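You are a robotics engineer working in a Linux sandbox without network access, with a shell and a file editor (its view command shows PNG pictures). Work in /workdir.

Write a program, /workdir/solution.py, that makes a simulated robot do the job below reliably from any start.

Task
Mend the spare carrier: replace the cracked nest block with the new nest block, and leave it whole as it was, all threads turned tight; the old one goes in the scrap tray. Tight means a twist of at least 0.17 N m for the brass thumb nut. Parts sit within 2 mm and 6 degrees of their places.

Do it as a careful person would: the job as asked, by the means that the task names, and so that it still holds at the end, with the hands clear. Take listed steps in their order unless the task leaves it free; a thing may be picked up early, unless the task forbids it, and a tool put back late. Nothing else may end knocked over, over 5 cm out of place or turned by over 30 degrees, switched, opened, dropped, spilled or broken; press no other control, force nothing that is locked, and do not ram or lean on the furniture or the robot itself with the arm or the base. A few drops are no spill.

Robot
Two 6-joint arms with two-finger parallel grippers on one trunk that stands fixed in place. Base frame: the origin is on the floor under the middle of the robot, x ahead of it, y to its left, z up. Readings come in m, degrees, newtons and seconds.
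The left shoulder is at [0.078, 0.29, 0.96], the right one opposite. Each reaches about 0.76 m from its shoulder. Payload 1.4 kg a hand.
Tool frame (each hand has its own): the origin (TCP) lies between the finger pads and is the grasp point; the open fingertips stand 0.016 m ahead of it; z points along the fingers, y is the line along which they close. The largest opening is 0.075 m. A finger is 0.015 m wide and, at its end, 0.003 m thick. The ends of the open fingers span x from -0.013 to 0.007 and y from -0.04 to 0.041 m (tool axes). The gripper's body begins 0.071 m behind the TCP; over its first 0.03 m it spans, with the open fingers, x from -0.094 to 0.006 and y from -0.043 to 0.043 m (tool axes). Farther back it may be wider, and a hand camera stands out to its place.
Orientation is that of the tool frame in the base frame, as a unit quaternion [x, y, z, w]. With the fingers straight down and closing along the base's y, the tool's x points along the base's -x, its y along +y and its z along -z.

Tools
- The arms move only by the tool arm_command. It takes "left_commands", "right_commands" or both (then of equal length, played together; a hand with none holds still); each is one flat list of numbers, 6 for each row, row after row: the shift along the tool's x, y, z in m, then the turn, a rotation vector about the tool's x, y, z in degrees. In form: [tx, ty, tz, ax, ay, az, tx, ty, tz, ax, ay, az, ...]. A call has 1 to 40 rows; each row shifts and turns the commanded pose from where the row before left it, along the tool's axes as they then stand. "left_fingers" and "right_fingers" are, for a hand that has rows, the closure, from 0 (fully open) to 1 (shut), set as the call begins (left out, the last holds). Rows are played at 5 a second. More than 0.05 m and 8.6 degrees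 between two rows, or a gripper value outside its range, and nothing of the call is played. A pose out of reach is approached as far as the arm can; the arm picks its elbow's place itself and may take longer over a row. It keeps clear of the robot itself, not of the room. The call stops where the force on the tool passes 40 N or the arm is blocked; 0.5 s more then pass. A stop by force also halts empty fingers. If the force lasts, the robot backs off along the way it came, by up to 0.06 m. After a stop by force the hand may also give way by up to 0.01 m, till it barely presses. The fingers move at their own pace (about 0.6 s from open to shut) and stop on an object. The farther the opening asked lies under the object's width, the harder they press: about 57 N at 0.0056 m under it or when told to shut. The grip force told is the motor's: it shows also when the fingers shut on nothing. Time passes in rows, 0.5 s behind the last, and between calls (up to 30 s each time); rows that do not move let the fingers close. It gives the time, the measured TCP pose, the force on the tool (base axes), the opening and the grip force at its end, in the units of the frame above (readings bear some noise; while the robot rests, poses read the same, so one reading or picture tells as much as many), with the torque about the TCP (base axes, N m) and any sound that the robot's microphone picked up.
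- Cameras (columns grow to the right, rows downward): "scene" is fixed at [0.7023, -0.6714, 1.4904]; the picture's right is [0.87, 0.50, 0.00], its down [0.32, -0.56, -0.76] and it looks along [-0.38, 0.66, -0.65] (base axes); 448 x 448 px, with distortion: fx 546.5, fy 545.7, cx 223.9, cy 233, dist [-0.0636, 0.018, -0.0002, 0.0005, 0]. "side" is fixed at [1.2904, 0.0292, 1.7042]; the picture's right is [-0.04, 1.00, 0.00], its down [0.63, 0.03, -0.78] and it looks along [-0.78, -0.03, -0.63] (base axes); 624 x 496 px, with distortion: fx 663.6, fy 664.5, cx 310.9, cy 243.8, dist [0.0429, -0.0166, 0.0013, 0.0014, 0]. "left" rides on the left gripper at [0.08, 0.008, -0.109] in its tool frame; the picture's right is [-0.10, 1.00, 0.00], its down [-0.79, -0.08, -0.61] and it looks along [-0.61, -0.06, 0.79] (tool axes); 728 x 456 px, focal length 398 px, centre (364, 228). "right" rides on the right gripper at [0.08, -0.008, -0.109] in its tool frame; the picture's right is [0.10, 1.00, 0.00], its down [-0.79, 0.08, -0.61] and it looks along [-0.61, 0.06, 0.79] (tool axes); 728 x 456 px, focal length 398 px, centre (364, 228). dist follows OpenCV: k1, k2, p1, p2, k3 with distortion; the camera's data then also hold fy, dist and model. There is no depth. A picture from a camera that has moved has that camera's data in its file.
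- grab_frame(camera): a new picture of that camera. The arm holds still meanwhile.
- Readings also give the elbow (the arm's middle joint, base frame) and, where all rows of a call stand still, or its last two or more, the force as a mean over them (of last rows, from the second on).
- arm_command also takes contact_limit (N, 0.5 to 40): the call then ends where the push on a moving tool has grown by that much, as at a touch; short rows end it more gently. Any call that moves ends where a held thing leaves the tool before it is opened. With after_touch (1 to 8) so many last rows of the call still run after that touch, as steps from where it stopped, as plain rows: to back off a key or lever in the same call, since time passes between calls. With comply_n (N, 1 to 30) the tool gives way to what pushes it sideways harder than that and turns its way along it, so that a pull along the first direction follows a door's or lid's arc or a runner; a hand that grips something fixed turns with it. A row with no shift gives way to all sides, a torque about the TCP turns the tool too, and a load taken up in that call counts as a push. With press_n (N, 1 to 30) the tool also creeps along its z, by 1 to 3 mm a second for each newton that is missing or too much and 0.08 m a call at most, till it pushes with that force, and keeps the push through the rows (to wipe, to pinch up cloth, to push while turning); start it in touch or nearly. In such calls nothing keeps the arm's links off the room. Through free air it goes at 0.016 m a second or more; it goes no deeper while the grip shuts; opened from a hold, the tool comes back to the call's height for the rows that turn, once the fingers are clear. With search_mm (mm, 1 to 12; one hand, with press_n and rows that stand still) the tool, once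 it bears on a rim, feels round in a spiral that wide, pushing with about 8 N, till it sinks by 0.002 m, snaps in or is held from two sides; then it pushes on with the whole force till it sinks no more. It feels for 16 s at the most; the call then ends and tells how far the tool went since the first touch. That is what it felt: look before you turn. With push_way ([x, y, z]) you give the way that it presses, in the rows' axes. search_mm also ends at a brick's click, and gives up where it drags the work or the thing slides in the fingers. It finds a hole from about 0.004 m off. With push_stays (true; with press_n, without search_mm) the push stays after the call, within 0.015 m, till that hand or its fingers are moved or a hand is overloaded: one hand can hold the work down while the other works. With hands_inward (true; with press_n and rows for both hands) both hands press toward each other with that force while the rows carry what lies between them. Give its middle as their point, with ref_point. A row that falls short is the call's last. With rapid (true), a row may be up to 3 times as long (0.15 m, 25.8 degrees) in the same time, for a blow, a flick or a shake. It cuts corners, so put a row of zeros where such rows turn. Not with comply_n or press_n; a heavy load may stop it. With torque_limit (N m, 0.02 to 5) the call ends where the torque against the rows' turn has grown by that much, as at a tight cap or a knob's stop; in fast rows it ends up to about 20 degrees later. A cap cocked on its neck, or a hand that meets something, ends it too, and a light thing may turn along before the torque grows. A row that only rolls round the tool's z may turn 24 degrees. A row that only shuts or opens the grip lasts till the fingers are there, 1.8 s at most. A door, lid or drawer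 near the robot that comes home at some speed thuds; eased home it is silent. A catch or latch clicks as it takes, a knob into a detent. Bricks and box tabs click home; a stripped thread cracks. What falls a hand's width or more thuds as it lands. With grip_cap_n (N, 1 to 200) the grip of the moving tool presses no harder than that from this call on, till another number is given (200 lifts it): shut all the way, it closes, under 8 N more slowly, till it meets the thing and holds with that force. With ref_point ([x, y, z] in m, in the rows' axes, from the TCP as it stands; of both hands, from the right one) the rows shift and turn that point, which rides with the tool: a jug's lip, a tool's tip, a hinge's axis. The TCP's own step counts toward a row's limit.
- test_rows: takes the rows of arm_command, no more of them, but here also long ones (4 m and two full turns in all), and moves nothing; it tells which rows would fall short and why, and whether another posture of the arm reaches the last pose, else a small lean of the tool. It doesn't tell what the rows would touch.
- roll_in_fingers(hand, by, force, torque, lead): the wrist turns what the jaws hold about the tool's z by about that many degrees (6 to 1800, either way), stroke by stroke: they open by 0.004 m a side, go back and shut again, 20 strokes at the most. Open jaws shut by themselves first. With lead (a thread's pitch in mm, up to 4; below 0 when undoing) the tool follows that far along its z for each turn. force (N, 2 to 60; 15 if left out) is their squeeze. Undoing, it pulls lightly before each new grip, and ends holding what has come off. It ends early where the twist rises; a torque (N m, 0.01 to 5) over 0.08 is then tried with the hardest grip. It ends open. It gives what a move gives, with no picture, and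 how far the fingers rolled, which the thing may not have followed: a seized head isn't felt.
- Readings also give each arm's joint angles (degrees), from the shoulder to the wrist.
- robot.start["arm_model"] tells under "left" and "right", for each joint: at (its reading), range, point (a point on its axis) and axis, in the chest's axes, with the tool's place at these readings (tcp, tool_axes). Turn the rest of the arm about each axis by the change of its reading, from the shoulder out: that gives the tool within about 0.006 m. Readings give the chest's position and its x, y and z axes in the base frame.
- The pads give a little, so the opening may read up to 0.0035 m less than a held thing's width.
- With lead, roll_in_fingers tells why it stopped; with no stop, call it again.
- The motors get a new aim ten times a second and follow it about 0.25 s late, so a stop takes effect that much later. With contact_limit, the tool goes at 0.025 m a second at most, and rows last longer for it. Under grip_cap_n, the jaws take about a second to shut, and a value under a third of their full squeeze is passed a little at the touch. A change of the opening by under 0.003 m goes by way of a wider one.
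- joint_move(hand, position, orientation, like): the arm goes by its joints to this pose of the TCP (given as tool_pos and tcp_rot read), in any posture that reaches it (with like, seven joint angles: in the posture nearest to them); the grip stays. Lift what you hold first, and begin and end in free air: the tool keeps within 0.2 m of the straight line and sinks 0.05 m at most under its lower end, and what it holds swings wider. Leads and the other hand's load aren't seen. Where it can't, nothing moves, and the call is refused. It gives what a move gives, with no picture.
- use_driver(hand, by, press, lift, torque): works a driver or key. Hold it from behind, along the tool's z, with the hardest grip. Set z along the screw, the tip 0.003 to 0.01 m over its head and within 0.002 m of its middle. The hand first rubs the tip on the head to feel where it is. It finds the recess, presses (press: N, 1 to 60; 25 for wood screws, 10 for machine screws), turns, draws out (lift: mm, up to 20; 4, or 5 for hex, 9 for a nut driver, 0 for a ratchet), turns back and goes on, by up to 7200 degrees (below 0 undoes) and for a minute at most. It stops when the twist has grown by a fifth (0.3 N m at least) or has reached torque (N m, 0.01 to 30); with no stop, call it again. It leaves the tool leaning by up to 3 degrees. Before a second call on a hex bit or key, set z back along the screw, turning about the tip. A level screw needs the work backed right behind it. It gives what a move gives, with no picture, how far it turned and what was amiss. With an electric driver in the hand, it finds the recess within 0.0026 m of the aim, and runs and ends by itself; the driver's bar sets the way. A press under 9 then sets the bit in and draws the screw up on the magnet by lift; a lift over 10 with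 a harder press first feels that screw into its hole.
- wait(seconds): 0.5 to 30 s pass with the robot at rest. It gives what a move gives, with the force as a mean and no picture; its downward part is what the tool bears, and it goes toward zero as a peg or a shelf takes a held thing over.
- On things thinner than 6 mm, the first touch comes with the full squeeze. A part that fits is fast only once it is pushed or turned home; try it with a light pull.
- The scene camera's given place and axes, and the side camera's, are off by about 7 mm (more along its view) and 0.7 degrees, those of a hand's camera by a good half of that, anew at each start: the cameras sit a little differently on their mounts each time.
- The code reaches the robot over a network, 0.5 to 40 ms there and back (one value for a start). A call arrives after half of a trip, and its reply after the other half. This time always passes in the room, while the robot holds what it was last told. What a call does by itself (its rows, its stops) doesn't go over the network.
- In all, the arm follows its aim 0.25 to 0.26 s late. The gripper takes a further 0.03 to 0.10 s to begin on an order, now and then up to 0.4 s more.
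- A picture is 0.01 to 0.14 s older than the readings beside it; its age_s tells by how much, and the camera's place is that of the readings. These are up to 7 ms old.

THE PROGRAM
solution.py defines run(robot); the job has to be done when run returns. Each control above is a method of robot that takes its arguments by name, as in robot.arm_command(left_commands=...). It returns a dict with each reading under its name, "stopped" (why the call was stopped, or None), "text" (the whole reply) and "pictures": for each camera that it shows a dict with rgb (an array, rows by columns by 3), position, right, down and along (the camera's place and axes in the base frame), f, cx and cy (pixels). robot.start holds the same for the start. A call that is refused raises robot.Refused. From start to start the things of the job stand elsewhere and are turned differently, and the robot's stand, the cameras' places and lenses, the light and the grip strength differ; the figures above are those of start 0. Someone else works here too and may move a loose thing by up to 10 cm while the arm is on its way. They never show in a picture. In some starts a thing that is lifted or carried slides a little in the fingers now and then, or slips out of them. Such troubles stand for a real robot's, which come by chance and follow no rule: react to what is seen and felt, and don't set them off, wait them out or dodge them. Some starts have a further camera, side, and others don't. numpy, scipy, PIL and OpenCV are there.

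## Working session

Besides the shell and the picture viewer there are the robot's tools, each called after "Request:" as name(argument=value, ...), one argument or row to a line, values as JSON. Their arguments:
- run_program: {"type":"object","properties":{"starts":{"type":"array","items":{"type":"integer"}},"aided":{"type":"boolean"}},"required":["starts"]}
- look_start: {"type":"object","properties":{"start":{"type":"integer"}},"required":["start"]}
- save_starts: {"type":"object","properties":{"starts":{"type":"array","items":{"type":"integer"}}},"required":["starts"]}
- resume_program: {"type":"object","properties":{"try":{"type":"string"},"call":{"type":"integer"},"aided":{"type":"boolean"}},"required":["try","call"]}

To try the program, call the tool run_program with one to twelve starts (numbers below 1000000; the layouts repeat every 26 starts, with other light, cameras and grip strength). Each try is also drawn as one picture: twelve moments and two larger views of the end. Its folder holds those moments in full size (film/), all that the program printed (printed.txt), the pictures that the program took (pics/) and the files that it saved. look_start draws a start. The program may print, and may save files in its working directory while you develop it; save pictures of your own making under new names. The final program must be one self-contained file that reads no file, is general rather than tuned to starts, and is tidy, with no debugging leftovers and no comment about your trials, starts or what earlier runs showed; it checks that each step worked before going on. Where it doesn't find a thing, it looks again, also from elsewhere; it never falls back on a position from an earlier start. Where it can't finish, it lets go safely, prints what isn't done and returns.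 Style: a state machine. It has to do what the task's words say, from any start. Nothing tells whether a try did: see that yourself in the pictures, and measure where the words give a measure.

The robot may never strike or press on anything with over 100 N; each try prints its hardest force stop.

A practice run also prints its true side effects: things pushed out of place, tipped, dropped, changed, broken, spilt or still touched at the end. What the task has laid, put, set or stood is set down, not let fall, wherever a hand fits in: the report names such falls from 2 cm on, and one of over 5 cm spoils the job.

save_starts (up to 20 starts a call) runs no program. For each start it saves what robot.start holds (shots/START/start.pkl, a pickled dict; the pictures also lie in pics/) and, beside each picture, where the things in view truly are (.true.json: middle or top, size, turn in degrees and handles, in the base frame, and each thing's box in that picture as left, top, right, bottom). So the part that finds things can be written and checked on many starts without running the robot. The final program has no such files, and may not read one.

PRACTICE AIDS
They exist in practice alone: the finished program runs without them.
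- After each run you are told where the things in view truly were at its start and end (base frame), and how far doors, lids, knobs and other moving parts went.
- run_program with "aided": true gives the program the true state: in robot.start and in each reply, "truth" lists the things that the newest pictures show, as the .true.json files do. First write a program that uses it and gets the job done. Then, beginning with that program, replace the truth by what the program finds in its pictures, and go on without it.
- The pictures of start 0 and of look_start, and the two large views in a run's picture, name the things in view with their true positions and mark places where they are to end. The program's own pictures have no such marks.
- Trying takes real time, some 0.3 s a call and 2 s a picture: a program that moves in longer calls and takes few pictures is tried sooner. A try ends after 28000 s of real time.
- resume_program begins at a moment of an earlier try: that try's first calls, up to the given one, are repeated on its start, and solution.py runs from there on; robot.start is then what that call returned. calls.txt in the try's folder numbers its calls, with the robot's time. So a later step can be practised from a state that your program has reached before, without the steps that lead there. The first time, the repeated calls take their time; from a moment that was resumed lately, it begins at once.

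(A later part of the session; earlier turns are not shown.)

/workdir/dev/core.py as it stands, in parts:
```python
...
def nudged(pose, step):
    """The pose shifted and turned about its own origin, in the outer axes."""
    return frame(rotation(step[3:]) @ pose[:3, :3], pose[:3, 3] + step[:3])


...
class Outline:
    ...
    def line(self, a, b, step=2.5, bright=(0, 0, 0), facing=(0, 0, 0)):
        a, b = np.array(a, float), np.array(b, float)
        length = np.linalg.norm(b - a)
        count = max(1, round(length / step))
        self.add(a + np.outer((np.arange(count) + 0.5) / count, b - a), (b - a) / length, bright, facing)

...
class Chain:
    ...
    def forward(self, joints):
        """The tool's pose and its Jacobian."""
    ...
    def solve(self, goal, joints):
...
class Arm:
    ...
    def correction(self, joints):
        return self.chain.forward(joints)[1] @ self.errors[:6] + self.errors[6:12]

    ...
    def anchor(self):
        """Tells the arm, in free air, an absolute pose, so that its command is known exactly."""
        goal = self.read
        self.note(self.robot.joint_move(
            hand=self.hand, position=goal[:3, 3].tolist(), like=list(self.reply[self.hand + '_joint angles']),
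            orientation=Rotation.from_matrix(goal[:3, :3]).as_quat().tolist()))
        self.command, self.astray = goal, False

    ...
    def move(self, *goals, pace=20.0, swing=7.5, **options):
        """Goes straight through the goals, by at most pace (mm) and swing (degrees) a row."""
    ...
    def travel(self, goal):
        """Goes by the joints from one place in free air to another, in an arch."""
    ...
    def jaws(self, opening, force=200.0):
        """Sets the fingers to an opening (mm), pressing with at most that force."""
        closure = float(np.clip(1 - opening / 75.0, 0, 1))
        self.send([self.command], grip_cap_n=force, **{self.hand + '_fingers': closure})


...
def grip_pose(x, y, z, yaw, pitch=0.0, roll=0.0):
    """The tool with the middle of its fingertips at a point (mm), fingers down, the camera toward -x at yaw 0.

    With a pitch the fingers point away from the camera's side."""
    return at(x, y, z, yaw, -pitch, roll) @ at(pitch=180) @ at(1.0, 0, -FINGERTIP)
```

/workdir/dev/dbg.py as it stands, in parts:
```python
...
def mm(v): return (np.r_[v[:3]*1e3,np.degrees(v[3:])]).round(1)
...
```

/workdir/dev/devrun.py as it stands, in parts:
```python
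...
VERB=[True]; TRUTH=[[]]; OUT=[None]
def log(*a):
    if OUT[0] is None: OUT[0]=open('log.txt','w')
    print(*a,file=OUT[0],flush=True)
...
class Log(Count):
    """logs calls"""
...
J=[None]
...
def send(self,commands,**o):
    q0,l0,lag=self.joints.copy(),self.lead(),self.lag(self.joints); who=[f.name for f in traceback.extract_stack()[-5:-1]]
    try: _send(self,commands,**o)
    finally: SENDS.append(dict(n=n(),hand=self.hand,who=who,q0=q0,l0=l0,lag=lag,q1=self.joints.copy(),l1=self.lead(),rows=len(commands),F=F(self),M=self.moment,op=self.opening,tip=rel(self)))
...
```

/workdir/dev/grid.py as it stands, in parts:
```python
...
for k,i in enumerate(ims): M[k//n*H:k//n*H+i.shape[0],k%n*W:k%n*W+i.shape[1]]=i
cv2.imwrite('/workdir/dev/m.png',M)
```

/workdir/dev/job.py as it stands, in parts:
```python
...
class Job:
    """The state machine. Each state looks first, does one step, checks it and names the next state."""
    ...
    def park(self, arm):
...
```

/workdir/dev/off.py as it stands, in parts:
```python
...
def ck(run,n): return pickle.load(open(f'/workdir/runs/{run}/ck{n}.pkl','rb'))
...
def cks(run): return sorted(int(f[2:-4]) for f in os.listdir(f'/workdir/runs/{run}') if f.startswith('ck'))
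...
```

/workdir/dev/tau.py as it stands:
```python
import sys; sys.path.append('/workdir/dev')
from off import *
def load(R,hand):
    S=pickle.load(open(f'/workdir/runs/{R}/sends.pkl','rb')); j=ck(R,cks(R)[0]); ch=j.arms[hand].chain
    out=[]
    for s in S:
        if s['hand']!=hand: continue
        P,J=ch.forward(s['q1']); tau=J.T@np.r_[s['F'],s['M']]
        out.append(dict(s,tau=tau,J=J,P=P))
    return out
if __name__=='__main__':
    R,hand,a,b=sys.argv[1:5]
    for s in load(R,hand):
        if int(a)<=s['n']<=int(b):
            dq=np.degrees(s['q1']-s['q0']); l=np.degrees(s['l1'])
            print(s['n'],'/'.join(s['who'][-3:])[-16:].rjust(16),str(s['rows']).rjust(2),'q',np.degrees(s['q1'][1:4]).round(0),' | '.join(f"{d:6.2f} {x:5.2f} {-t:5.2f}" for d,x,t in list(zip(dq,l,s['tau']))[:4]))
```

```bash
cd /workdir && cat > dev/fitE.py <<'E'
import sys; sys.path.append('/workdir/dev')
from tau import *
from scipy.optimize import least_squares
np.set_printoptions(linewidth=200,suppress=True)
def fit(R,hand):
    D=[s for s in load(R,hand) if s['n']>6 and 'travel' not in s['who'] and 'roll' not in s['who']]
    j=ck(R,cks(R)[0]); a=j.arms[hand]; p0=np.array([0.25,0.47 if hand=='left' else -0.47,1.01])
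    rows=[]
    for s in D:
        if s['op']<30: continue
        dq=np.degrees(s['q1']-s['q0']); l=np.degrees(s['l1']); Ji=inv(s['J'])
        lever=np.eye(6); lever[:3,3:]=np.cross(np.eye(3),s['P'][:3,3]-p0).T
        M=np.degrees(Ji@lever@np.diag([1e-3]*3+[np.radians(1)]*3))
        reach=np.linalg.norm(s['P'][:2,3]-a.chain.points[0,:2])
        for k,th in enumerate((0.25,0.6,0.8,0.6,0.4,0.5)):
            if abs(dq[k])>th:
                f=np.zeros(6); f[k]=np.sign(dq[k])*(reach if k==1 else 1)
                rows.append((k,np.r_[-M[k],f],l[k],s['n']))
    if len(rows)<30: return
    A=np.array([r[1] for r in rows]); b=np.array([r[2] for r in rows]); K=np.array([r[0] for r in rows])
    w=np.array([3,1,1,1,1,1])[K]
    for cols in (np.arange(6,12),np.r_[0:3,6:12],np.arange(12)):
        r=least_squares(lambda x:np.r_[(A[:,cols]@x-b)*w,0.02*x],np.zeros(len(cols)),loss='soft_l1',f_scale=0.4)
        e=A[:,cols]@r.x-b
        print(R,hand,len(rows),r.x.round(2),'mad',[round(float(np.median(abs(e[K==k]))),2) if (K==k).any() else None for k in range(6)])
for R in sys.argv[1:]:
    for h in ('left','right'): fit(R,h)
E
python3 dev/fitE.py 022_start{2,5,9,22,24,25}; ls dev/*.py; ls runs
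```

```text
022_start2 left 162 [0.25 2.63 0.75 0.68 0.5  0.62] mad [0.1, 0.31, 1.0, 0.34, 0.13, 0.13]
022_start2 left 162 [-1.64  0.8  -0.59  0.26  2.26  0.89  0.57  0.51  0.61] mad [0.11, 0.25, 0.36, 0.31, 0.14, 0.14]
022_start2 left 162 [-1.37  1.12 -0.21  0.18  0.37 -0.1   0.26  2.43  0.9   0.55  0.54  0.6 ] mad [0.12, 0.15, 0.37, 0.28, 0.1, 0.19]
022_start2 right 54 [0.31 2.68 0.92 0.9  1.03 0.57] mad [0.04, 0.27, 0.6, 0.39, 0.29, 0.13]
022_start2 right 54 [ 0.14 -0.12 -1.59  0.3   2.73  1.04  0.96  1.02  0.56] mad [0.05, 0.28, 0.41, 0.22, 0.29, 0.13]
022_start2 right 54 [ 0.63 -0.39 -1.13 -0.17  0.08  0.07  0.3   2.8   1.02  0.9   1.04  0.51] mad [0.05, 0.32, 0.38, 0.21, 0.26, 0.12]
022_start5 left 219 [0.31 2.88 0.78 0.76 0.61 0.69] mad [0.07, 0.38, 0.9, 0.32, 0.16, 0.12]
022_start5 left 219 [-0.94  1.32  0.17  0.32  2.58  0.89  0.83  0.62  0.68] mad [0.08, 0.19, 0.52, 0.29, 0.15, 0.09]
022_start5 left 219 [ 0.01  1.46 -0.01 -0.03  0.05 -0.13  0.31  2.57  0.87  0.82  0.61  0.66] mad [0.07, 0.16, 0.5, 0.31, 0.11, 0.13]
022_start5 right 95 [0.37 2.82 0.7  0.87 0.62 0.49] mad [0.18, 0.14, 0.15, 0.21, 0.18, 0.2]
022_start5 right 95 [ 0.38 -1.07  0.68  0.31  2.77  0.7   0.8   0.62  0.57] mad [0.08, 0.17, 0.15, 0.18, 0.16, 0.16]
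022_start5 right 95 [-0.55 -1.    0.68 -0.12  0.31 -0.12  0.3   2.84  0.73  0.79  0.65  0.53] mad [0.06, 0.08, 0.19, 0.21, 0.17, 0.16]
022_start9 left 107 [0.37 2.83 0.57 0.63 0.75 0.39] mad [0.11, 0.21, 0.27, 0.41, 0.34, 0.13]
022_start9 left 107 [0.5  0.19 1.29 0.37 2.77 0.6  0.58 0.75 0.38] mad [0.08, 0.22, 0.2, 0.23, 0.35, 0.1]
022_start9 left 107 [ 0.63  0.55  0.92  0.05  0.45 -0.07  0.37  2.92  0.59  0.55  0.78  0.35] mad [0.09, 0.15, 0.24, 0.18, 0.2, 0.14]
022_start22 left 194 [0.34 2.59 0.66 0.85 0.55 0.57] mad [0.09, 0.35, 0.28, 0.44, 0.12, 0.13]
022_start22 left 194 [0.68 0.14 0.79 0.34 2.7  0.6  0.77 0.55 0.56] mad [0.06, 0.29, 0.26, 0.37, 0.14, 0.11]
022_start22 left 194 [0.43 0.27 1.35 0.24 0.56 0.   0.34 3.   0.63 0.73 0.53 0.56] mad [0.06, 0.16, 0.24, 0.31, 0.2, 0.11]
022_start22 right 45 [0.26 2.77 0.76 0.91 0.77 0.59] mad [0.06, 0.11, 0.32, 0.26, 0.3, 0.14]
022_start22 right 45 [0.28 0.01 0.34 0.26 2.79 0.72 0.86 0.77 0.59] mad [0.09, 0.11, 0.3, 0.23, 0.3, 0.16]
022_start22 right 45 [ 0.56 -0.1   0.49 -0.05 -0.04  0.04  0.26  2.8   0.7   0.84  0.79  0.59] mad [0.08, 0.11, 0.32, 0.22, 0.31, 0.22]
022_start24 left 174 [0.22 2.38 0.79 0.63 0.55 0.68] mad [0.15, 0.32, 0.41, 0.41, 0.14, 0.14]
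022_start24 left 174 [ 1.12  0.78 -1.14  0.22  2.66  0.75  0.6   0.56  0.61] mad [0.12, 0.23, 0.36, 0.28, 0.09, 0.1]
022_start24 left 174 [ 1.66  0.93 -1.03  0.07  0.15 -0.1   0.22  2.76  0.75  0.58  0.56  0.59] mad [0.12, 0.23, 0.4, 0.3, 0.06, 0.15]
022_start24 right 62 [0.3  2.8  0.71 0.75 0.65 0.38] mad [0.07, 0.31, 0.23, 0.3, 0.12, 0.11]
022_start24 right 62 [0.08 0.64 0.12 0.31 2.81 0.76 0.74 0.66 0.39] mad [0.06, 0.23, 0.22, 0.19, 0.12, 0.11]
022_start24 right 62 [-0.81  0.75  0.72 -0.26  0.4  -0.09  0.3   2.74  0.76  0.74  0.66  0.4 ] mad [0.06, 0.22, 0.16, 0.22, 0.15, 0.12]
022_start25 left 142 [0.31 2.75 0.68 0.81 0.7  0.68] mad [0.31, 0.49, 0.24, 0.39, 0.17, 0.16]
022_start25 left 142 [-0.12 -2.03  0.12  0.22  2.84  0.73  0.81  0.71  0.71] mad [0.11, 0.35, 0.32, 0.18, 0.17, 0.31]
022_start25 left 142 [ 0.63 -1.67  0.72  0.26  0.38 -0.17  0.22  2.88  0.71  0.72  0.74  0.69] mad [0.11, 0.27, 0.23, 0.31, 0.19, 0.22]
022_start25 right 46 [0.25 2.71 0.7  0.89 0.5  0.53] mad [0.07, 0.11, 0.3, 0.31, 0.06, 0.11]
022_start25 right 46 [-0.02 -0.22 -0.58  0.25  2.71  0.71  0.92  0.51  0.52] mad [0.04, 0.1, 0.21, 0.2, 0.06, 0.09]
022_start25 right 46 [-0.61 -0.48  0.51 -0.29  0.17 -0.03  0.25  2.77  0.73  0.92  0.4   0.52] mad [0.04, 0.12, 0.22, 0.31, 0.0, 0.12]
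dev/ba.py
dev/backlash.py
dev/core.py
dev/core_v1.py
dev/core_v2.py
dev/dbg.py
dev/devrun.py
dev/err1.py
dev/err2.py
dev/exp.py
dev/fing.py
dev/fing2.py
dev/fitE.py
dev/geo1.py
dev/geo2.py
dev/grid.py
dev/job.py
dev/job_v1.py
dev/job_v2.py
dev/kin.py
dev/lagfit.py
dev/lagfit2.py
dev/lagshow.py
dev/leads.py
dev/lib.py
dev/lst.py
dev/mont.py
dev/mountchk.py
dev/off.py
dev/plan_test.py
dev/sends.py
dev/t.py
dev/t2.py
dev/t3.py
dev/tau.py
dev/trk.py
003_start0
004_start0
005_start1
006_start1
007_start4
008_start0
009_start2
010_start1
011_start1
012_start1
013_start1
014_start1
015_start1
016_start16
016_start2
016_start3
017_start16
018_start16
019_start0
019_start1
019_start2
019_start3
020_start0
020_start1
020_start3
021_start1
022_start2
022_start22
022_start24
022_start25
022_start5
022_start9
023_start5
```

```bash
cd /workdir && cat > dev/plotoff.py <<'E'
import sys; sys.path.append('/workdir/dev')
from tau import *
runs=sys.argv[1:]
W,H=520,200; im=np.full((H*len(runs),W*3,3),255,np.uint8)
for r,R in enumerate(runs):
    for c,(k,fr) in enumerate(((0,0.3),(1,2.8),(2,0.8))):
        x0,y0=c*W,r*H+H//2
        for v in range(-2,3): cv2.line(im,(x0,y0-v*40),(x0+W-8,y0-v*40),(0,0,0) if v==0 else (215,215,215))
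        cv2.putText(im,f'{R} j{k}',(x0+3,r*H+14),0,0.45,(0,0,0))
        for hand in ('left','right'):
            a=ck(R,cks(R)[0]).arms[hand]
            for s in load(R,hand):
                dq=np.degrees(s['q1']-s['q0'])[k]; l=np.degrees(s['l1'])[k]
                if abs(dq)<(0.25,0.6,0.8)[k] or s['op']<30 or 'travel' in s['who'] or 'roll' in s['who']: continue
                reach=np.linalg.norm(s['P'][:2,3]-a.chain.points[0,:2])
                off=l-np.sign(dq)*fr*(reach if k==1 else 1)
                e=np.degrees(s['q1'][2]); col=(0,0,255) if e<58 else (0,160,0) if e<80 else (255,0,0)
                p=(x0+int(s['n']),int(y0-np.clip(off,-2.4,2.4)*40))
                cv2.drawMarker(im,p,col,cv2.MARKER_TRIANGLE_UP if dq>0 else cv2.MARKER_TILTED_CROSS,7 if hand=='left' else 4)
cv2.imwrite('/workdir/dev/m.png',im)
E
python3 dev/plotoff.py 022_start{2,5,9,22,24,25} 023_start5
```

```text
(no output)
```

View /workdir/dev/m.png

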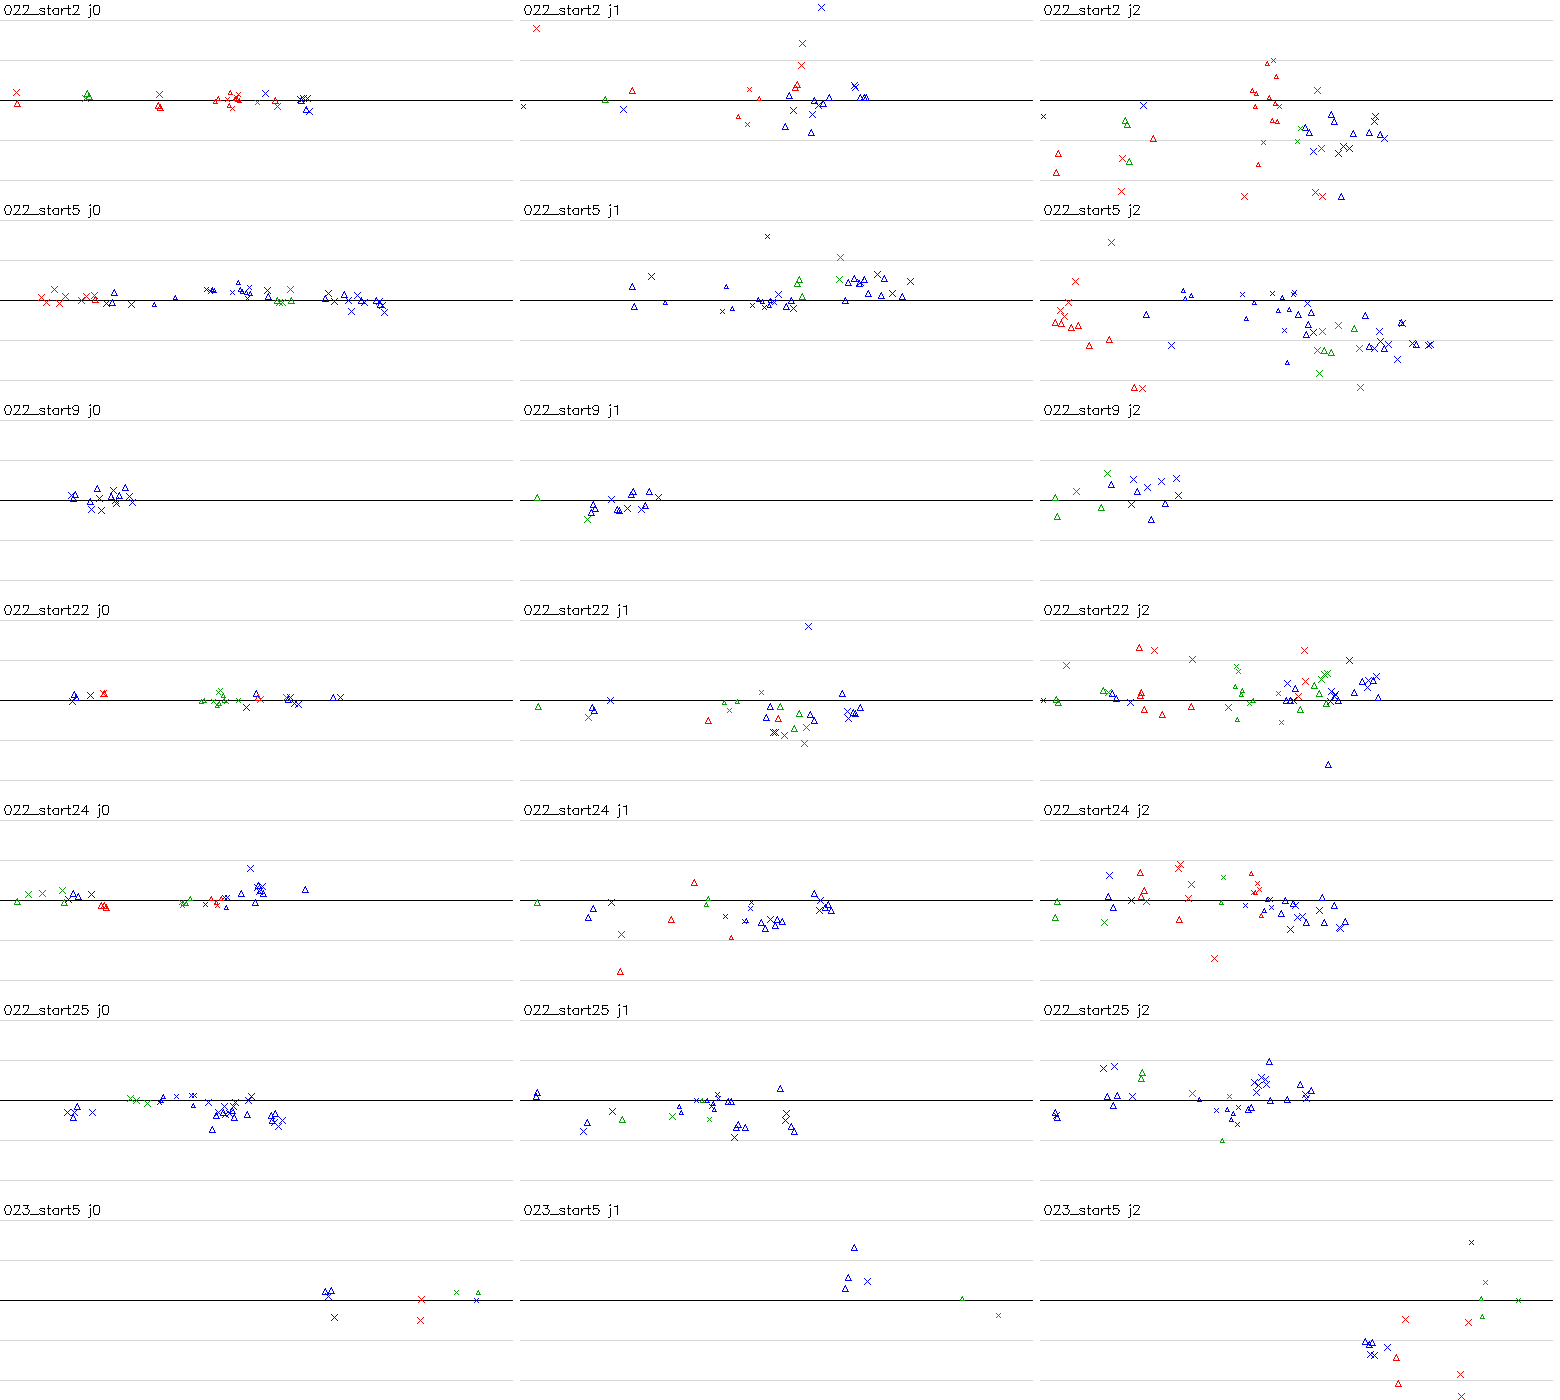

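```bash
cd /workdir && cat > solution.py <<'E'
import sys; sys.path.append('/workdir/dev')
from devrun import *
np.set_printoptions(linewidth=200,suppress=True)
def band(arm,name):
    """mean of forward and backward lead of each joint"""
    q=arm.joints.copy(); L=[]
    for s in (1,-1,1,-1,1):
        d=np.radians([1.5,3,3,2.5,2.5,2.5])*s*np.array([1,1,-1,1,1,1])
        c=arm.chain.solve(arm.command,arm.joints)
        arm.send([arm.chain.forward(c+(q+d-c)*k/8)[0] for k in range(1,9)]+[arm.chain.forward(q+d)[0]]*2)
        L.append(arm.chain.solve(arm.command,arm.joints)-arm.motors)
    L=np.array(L[1:]); m=L.mean(0); J=arm.chain.forward(q)[1]
    arm.move(nudged(arm.chain.forward(q)[0],arm.correction(q)))
    log(name,'mid',np.degrees(m).round(2),'half',np.degrees(abs(L[0::2].mean(0)-L[1::2].mean(0))/2).round(2),'cart',mm(J@m),'sd',np.degrees(abs(L[:2]-L[2:]).mean(0)).round(2))
def run(robot):
    j=Job(Log(robot)); J[0]=j; VERB[0]=False
    a=j.arms['left']
    log(robot.test_rows(left_commands=[0,0,0,0,0,0])['text'])
    log(robot.test_rows(left_commands=[-0.9,0,0,0,0,0])['text'])
    for arm in j.arms.values(): j.park(arm)
    log(a.reply['text'])
    band(a,'park')
    P=lambda yaw: grip_pose(410,-37,915,yaw,10)
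    a.travel(P(-45)); band(a,'work'); band(a,'work')
    for rep in range(2):
        for k in range(12):
            a.move(*[P(y) for y in np.linspace(-45,35,6)],swing=24); a.jaws(39); a.move(*[P(y) for y in np.linspace(35,-125,10)],swing=24); a.jaws(23); a.move(*[P(y) for y in np.linspace(-125,-45,6)],swing=24)
        band(a,'rolled')
    for k in range(3):
        a.anchor(); log(a.reply['text'][:600]); band(a,'anchored')
E
```

```text
(no output)
```

Request:
run_program(
  starts=[5],
  aided=true,
)

```text
start 5: the program crashed; ended at 54 s after 26 calls; force stops 0; side effects: none; picture: runs/024_start5/film.png
truly, at the start (base frame, m): new nest block middle [0.512, 0.151, 0.814], turned 78.0 degrees; strap clamp middle [0.418, -0.038, 0.838], turned -90.0 degrees; strap clamp middle [0.418, -0.142, 0.838], turned -90.0 degrees; brass thumb nut middle [0.418, -0.038, 0.851], turned -90.0 degrees; brass thumb nut middle [0.418, -0.142, 0.851], turned -90.0 degrees; cracked nest block middle [0.418, -0.09, 0.836], turned -90.0 degrees; scrap tray top [0.418, -0.3, 0.804], turned -90.0 degrees; spare carrier middle [0.418, -0.09, 0.828], turned -90.0 degrees; spare part tray middle [0.418, 0.115, 0.804], turned -90.0 degrees; scrap tray middle [0.418, -0.3, 0.816], turned -90.0 degrees; timer dial middle [0.594, -0.18, 0.859], turned to -60.0 degrees (shut -60.0, open 60.0); start button middle [0.592, -0.275, 0.853], slid to -0.0 (shut 0.0, open 0.003); emergency stop button middle [0.61, 0.128, 0.881], slid to 0.0 (shut 0.0, open 0.007); feed button middle [0.594, 0.195, 0.855], slid to -0.0 (shut 0.0, open 0.003); return button middle [0.594, 0.248, 0.855], slid to -0.0 (shut 0.0, open 0.003); red reject box middle [0.634, -0.075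, 0.817], turned -93.0 degrees
truly, at the end (base frame, m): new nest block middle [0.512, 0.151, 0.814], turned 78.0 degrees; strap clamp middle [0.418, -0.038, 0.838], turned -90.0 degrees; strap clamp middle [0.418, -0.142, 0.838], turned -90.0 degrees; brass thumb nut middle [0.418, -0.038, 0.851], turned -90.0 degrees; brass thumb nut middle [0.418, -0.142, 0.851], turned -90.0 degrees; cracked nest block middle [0.418, -0.09, 0.836], turned -90.0 degrees; scrap tray top [0.418, -0.3, 0.804], turned -90.0 degrees; spare carrier middle [0.418, -0.09, 0.828], turned -90.0 degrees; spare part tray middle [0.418, 0.115, 0.804], turned -90.0 degrees; timer dial middle [0.594, -0.18, 0.859], turned to -60.0 degrees (shut -60.0, open 60.0); red reject box middle [0.634, -0.075, 0.817], turned -93.0 degrees; green pass box middle [0.63, 0.025, 0.817], turned -88.0 degrees; emergency stop button middle [0.61, 0.128, 0.881], slid to 0.0 (shut 0.0, open 0.007); scrap tray middle [0.418, -0.3, 0.816], turned -90.0 degrees; feed button middle [0.594, 0.195, 0.855], slid to -0.0 (shut 0.0, open 0.003); start button middle [0.592, -0.275, 0.853], slid to -0.0 (shut 0.0, open 0.003)
truly, parts that move: timer dial turns from -60 (shut) to 60 (open) degrees: -60 at the start, -60 to -60 on the way, -60 at the end; start button slides from 0 (shut) to 3 (open) mm: -0 at the start, -0 to -0 on the way, -0 at the end; emergency stop button slides from 0 (shut) to 7 (open) mm: 0 at the start, 0 to 0 on the way, 0 at the end; feed button slides from 0 (shut) to 3 (open) mm: -0 at the start, -0 to -0 on the way, -0 at the end; return button slides from 0 (shut) to 3 (open) mm: -0 at the start, -0 to -0 on the way, -0 at the end; trim dial turns from -90 (shut) to 90 (open) degrees: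 0 at the start, 0 to 0 on the way, 0 at the end; store button slides from 0 (shut) to 3 (open) mm: -0 at the start, -0 to -0 on the way, -0 at the end; test button slides from 0 (shut) to 3 (open) mm: -0 at the start, -0 to -0 on the way, -0 at the end
Traceback (most recent call last):
  File "solution.py", line 27, in run
    a.move(*[P(y) for y in np.linspace(-45,35,6)],swing=24); a.jaws(39); a.move(*[P(y) for y in np.linspace(35,-125,10)],swing=24); a.jaws(23); a.move(*[P(y) for y in np.linspace(-125,-45,6)],swing=24)
    ~~~~~~^^^^^^^^^^^^^^^^^^^^^^^^^^^^^^^^^^^^^^^^^^^^^^^^^
  File "/workdir/dev/core.py", line 652, in move
    self.follow(path[1:], rapid=swing > 8, **options)
    ~~~~~~~~~~~^^^^^^^^^^^^^^^^^^^^^^^^^^^^^^^^^^^^^^
  File "/workdir/dev/core.py", line 637, in follow
    self.send(commands + commands[-1:] * rest, **options)
    ~~~~~~~~~^^^^^^^^^^^^^^^^^^^^^^^^^^^^^^^^^^^^^^^^^^^^
  File "/workdir/dev/devrun.py", line 81, in send
    try: _send(self,commands,**o)
         ~~~~~^^^^^^^^^^^^^^^^^^^
  File "/workdir/dev/core.py", line 607, in send
    raise Trouble('the %s arm stopped short: %s' % (self.hand, self.reply['stopped'] or 'out of reach'))
core.Trouble: the left arm stopped short: out of reach
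```

```bash
cd /workdir && cat runs/024_start5/log.txt | cut -c1-260 | grep -v "jaws 23\|^left_\|^right_\|^chest"
```

```text
every row is in reach
left hand would fall short: row 1 (row 1: joint 4 at its end (1 is at the shoulder); short by 0.868 m and 0.0 degrees; no clear posture reaches the last pose from here)
clock: 4.3
park mid [-0.01 -0.07 -0.08 -0.1  -0.06  0.01] half [0.25 0.72 0.89 0.69 0.63 0.74] cart [ 0.6  0.3  0.6  0.1 -0.2  0. ] sd [0.13 0.22 0.36 0.13 0.02 0.08]
work mid [-0.18 -0.66  0.81 -0.55 -0.15 -0.11] half [0.4  1.24 0.05 0.33 0.73 0.66] cart [ 1.   0.7  1.9 -0.4 -0.2  0. ] sd [0.11 0.24 0.65 0.56 0.13 0.23]
work mid [ 0.01 -0.37  0.14 -0.27  0.03 -0.08] half [0.35 1.46 0.45 0.5  0.64 0.62] cart [ 0.7 -0.5  2.4 -0.3 -0.4 -0.1] sd [0.11 0.72 1.42 0.92 0.11 0.04]
   STOP call 24 None | clock: 54.1 left_opening: 0.0749 left_finger_force: 0.0 left hand out of reach, approached as far as the arm can: row 6 (row 6: joint 4 at its end (1 is at the shoulder); short by 0.003 m and 8.0 degrees) right_opening: 0.0749 right_fing
```

```bash
cd /workdir; ls; ls dev runs; wc -l dev/core.py dev/job.py dev/devrun.py; cat dev/devrun.py
```

```text
dev
pics
runs
shots
solution.py
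start0
dev:
X.pkl
__pycache__
ba.py
backlash.py
core.py
core_v1.py
core_v2.py
dbg.py
devrun.py
err1.py
err2.py
exp.py
fing.py
fing2.py
fitE.py
geo1.py
geo2.py
grid.py
job.py
job_v1.py
job_v2.py
kin.py
lagfit.py
lagfit2.py
lagshow.py
leads.py
lib.py
lst.py
m.png
mont.py
mountchk.py
off.py
plan_test.py
plotoff.py
poses6.pkl
poses6b.pkl
sends.py
t.py
t2.py
t3.py
tau.py
trk.py

runs:
003_start0
004_start0
005_start1
006_start1
007_start4
008_start0
009_start2
010_start1
011_start1
012_start1
013_start1
014_start1
015_start1
016_start16
016_start2
016_start3
017_start16
018_start16
019_start0
019_start1
019_start2
019_start3
020_start0
020_start1
020_start3
021_start1
022_start2
022_start22
022_start24
022_start25
022_start5
022_start9
023_start5
024_start5
  719 dev/core.py
  910 dev/job.py
  105 dev/devrun.py
 1734 total
import sys; sys.path.append('/workdir/dev')
import time, traceback, pickle, os
import job, core
from job import *
from dbg import *
VERB=[True]; TRUTH=[[]]; OUT=[None]
def log(*a):
    if OUT[0] is None: OUT[0]=open('log.txt','w')
    print(*a,file=OUT[0],flush=True)
job.print=lambda *a: (log('!!',*a),print(*a))
class Log(Count):
    """logs calls"""
    def __getattr__(s,name):
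        f=getattr(s.r,name)
        def g(**k):
            s.n+=1; r=f(**k); s.clock=r.get('clock',s.__dict__.get('clock',0)); s.last=r
            if r.get('stopped') or 'out of reach' in r.get('text',''): log('   STOP call',s.n,r['stopped'],'|',' '.join(l for l in r['text'].split('\n') if ': [' not in l)[:400])
            if name=='grab_frame':
                t=r.get('truth') or []; TRUTH[0]=t.get('things',[]) if isinstance(t,dict) else t
            return r
        return g
def true(name,end=None):
    c=[t for t in TRUTH[0] if t['name']==name and 'centre' in t]
    if end is not None and c:
        y=J[0].carrier[1,3]; c=[t for t in c if (t['centre'][1]-y)*end>0]
    return c[0] if c else None
def true_rise(end):
    t=true('brass thumb nut',end); C=true('spare carrier')
    if not t: return ''
    z=(t['centre'][2]-0.851)*1e3; f=(t['yaw']-(C['yaw'] if C else -90))/360
    return f'TRUE {f+round(z-f):.2f}'
def true_strap(end):
    t=true('strap clamp',end); C=true('spare carrier')
    return f"TRUE {wrap(end*(t['yaw']-(C['yaw'] if C else -90))-60,180)+60:.0f} z {(t['centre'][2]-0.828)*1e3:.0f} tilt {t.get('tilt')}" if t else ''
def true_thing(name):
    t=true(name); return f"TRUE {t['centre']} {t['yaw']} tilt {t.get('tilt')}" if t else ''
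J=[None]
def patch(cls,name,after):
    f=getattr(cls,name)
    def g(self,*a,**k):
        r=f(self,*a,**k); after(self,r,*a,**k); return r
    g.__name__=name; setattr(cls,name,g)
def n(): return J[0].robot.n if J[0] else 0
def F(arm): return np.array(arm.reply[arm.hand+'_contact_force']).round(1)
def rel(arm):
    j=J[0]; C=j.bench.known.get(arm.hand,j.bench.carrier)
    if C is None: return None
    return (apply(inv(C)@arm.pose@at(-1,0,FINGERTIP),np.zeros(3))*1e3).round(1)
def a_see(b,view,arm,v0=None,held=()):
    log(f'   [{n()}] see {arm.hand} C',(b.carrier[:2,3]*1e3).round(1),round(heading(b.carrier),1),'tip',rel(arm),'op',round(arm.opening,1),true_thing('spare carrier'))
    if VERB[0]: draw(view,b.solids()+list(held),1.0,f'v{n():04d}.jpg')
patch(Bench,'see',a_see)
patch(Bench,'nut_rise',lambda b,r,v,e: log(f'   [{n()}] nut {e} seen {r:.2f} count {J[0].nuts[e].rise:.2f}',true_rise(e)))
patch(Bench,'strap_state',lambda b,r,v,e: log(f'   [{n()}] strap {e}',np.round(r,1),true_strap(e)))
patch(Bench,'held_strap_height',lambda b,r,v,e,a,h: log(f'   [{n()}] heldstrap {e} seen {r:.1f} expected {h:.1f} top {10+J[0].nuts[e].rise:.1f}',true_strap(e)))
def a_block(b,r,view,colour,*a):
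    log(f'   [{n()}] block_near {colour}',None if r is None else f'{(r[:3,3]*1e3).round(1)} rel {offset(r,b.carrier).round(1)}',true_thing('new nest block' if colour==NEW else 'cracked nest block'))
    if r is not None and VERB[0]: draw(view,[(BLOCK,r)],1.0,f'b{n():04d}.jpg')
patch(Bench,'block_near',a_block)
def a_tray(b,r,view,*a):
    log(f'   [{n()}] tray_near',None if r is None else f'{(r[:3,3]*1e3).round(1)} {heading(r):.1f}')
    if r is not None and VERB[0]: draw(view,[(TRAY,r)],1.0,f't{n():04d}.jpg')
patch(Bench,'tray_near',a_tray)
patch(Arm,'settle',lambda a,r,goal,*x,**k: log(f'   [{n()}] settle miss',mm(a.miss(goal)),'F',F(a)))
patch(Arm,'jaws',lambda a,r,o,*x,**k: log(f'   [{n()}] jaws {o} -> {a.opening:.1f} tip',rel(a),'F',F(a)) if o==0 or o<30 else None)
def a_held(j,r,view):
    log(f'   [{n()}] held rel',offset(j.arm.pose@j.in_hand,j.carrier).round(1),'in hand',mm(untwist(j.in_hand)),true_thing('new nest block' if j.wanted==NEW else 'cracked nest block'))
    if VERB[0]: draw(view,[(BLOCK,view.pose@inv(j.arm.mount)@j.in_hand)],1.0,f'h{n():04d}.jpg')
patch(Job,'measure_in_hand',a_held)
patch(Job,'take_heel',lambda j,r,g,*a: log(f'   [{n()}] took heel',g.pitch,round(g.out,1),round(g.up,1)))
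patch(Job,'lay_heel',lambda j,r,g,a,*x: log(f'   [{n()}] laid heel at',round(j.heel_height(g,a),1),rel(j.arm),F(j.arm)))
patch(Job,'plan_turns',lambda j,r,*a: log('   plan_turns',r))
patch(Job,'plan_pick',lambda j,r,*a: log('   plan_pick',r))
def a_roll(j,r,grasp,yaw,holding,**o):
    if o.get('rest'): log(f'   [{n()}] roll {yaw:.0f} hold {holding} Mz {j.arm.moment[2]:.3f} F',F(j.arm))
patch(Job,'roll',a_roll)
SENDS=[]
_send=Arm.send
def send(self,commands,**o):
    q0,l0,lag=self.joints.copy(),self.lead(),self.lag(self.joints); who=[f.name for f in traceback.extract_stack()[-5:-1]]
    try: _send(self,commands,**o)
    finally: SENDS.append(dict(n=n(),hand=self.hand,who=who,q0=q0,l0=l0,lag=lag,q1=self.joints.copy(),l1=self.lead(),rows=len(commands),F=F(self),M=self.moment,op=self.opening,tip=rel(self)))
Arm.send=send
def go(robot,ck=None,until=None,setup=None,verbose=True,tries=None):
    VERB[0]=verbose
    if ck:
        j=pickle.load(open(ck,'rb')); j.robot=Log(robot,j.robot); j.bench.robot=j.robot
        for a in j.arms.values(): a.robot=j.robot; a.motors=getattr(a,'motors',a.joints)
    else:
        j=Job(Log(robot))
    J[0]=j
    if tries: j.TRIES=tries
    if setup: setup(j)
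    try:
        while j.state!='finish':
            log(f'== {j.state} end {j.end} {j.wanted} call {j.robot.n} clock {j.robot.__dict__.get("clock",0):.0f} real {time.time()-j.robot.t0:.0f}')
            pickle.dump(j,open(f'ck{j.robot.n}.pkl','wb'))
            if until and until(j): break
            j.step()
        else: j.run()
    except Exception:
        traceback.print_exc(file=sys.stdout); log(traceback.format_exc())
    pickle.dump(SENDS,open('sends.pkl','wb'))
    log(f'== end call {j.robot.n} clock {j.robot.__dict__.get("clock",0):.0f} real {time.time()-j.robot.t0:.0f}')
    return j
```

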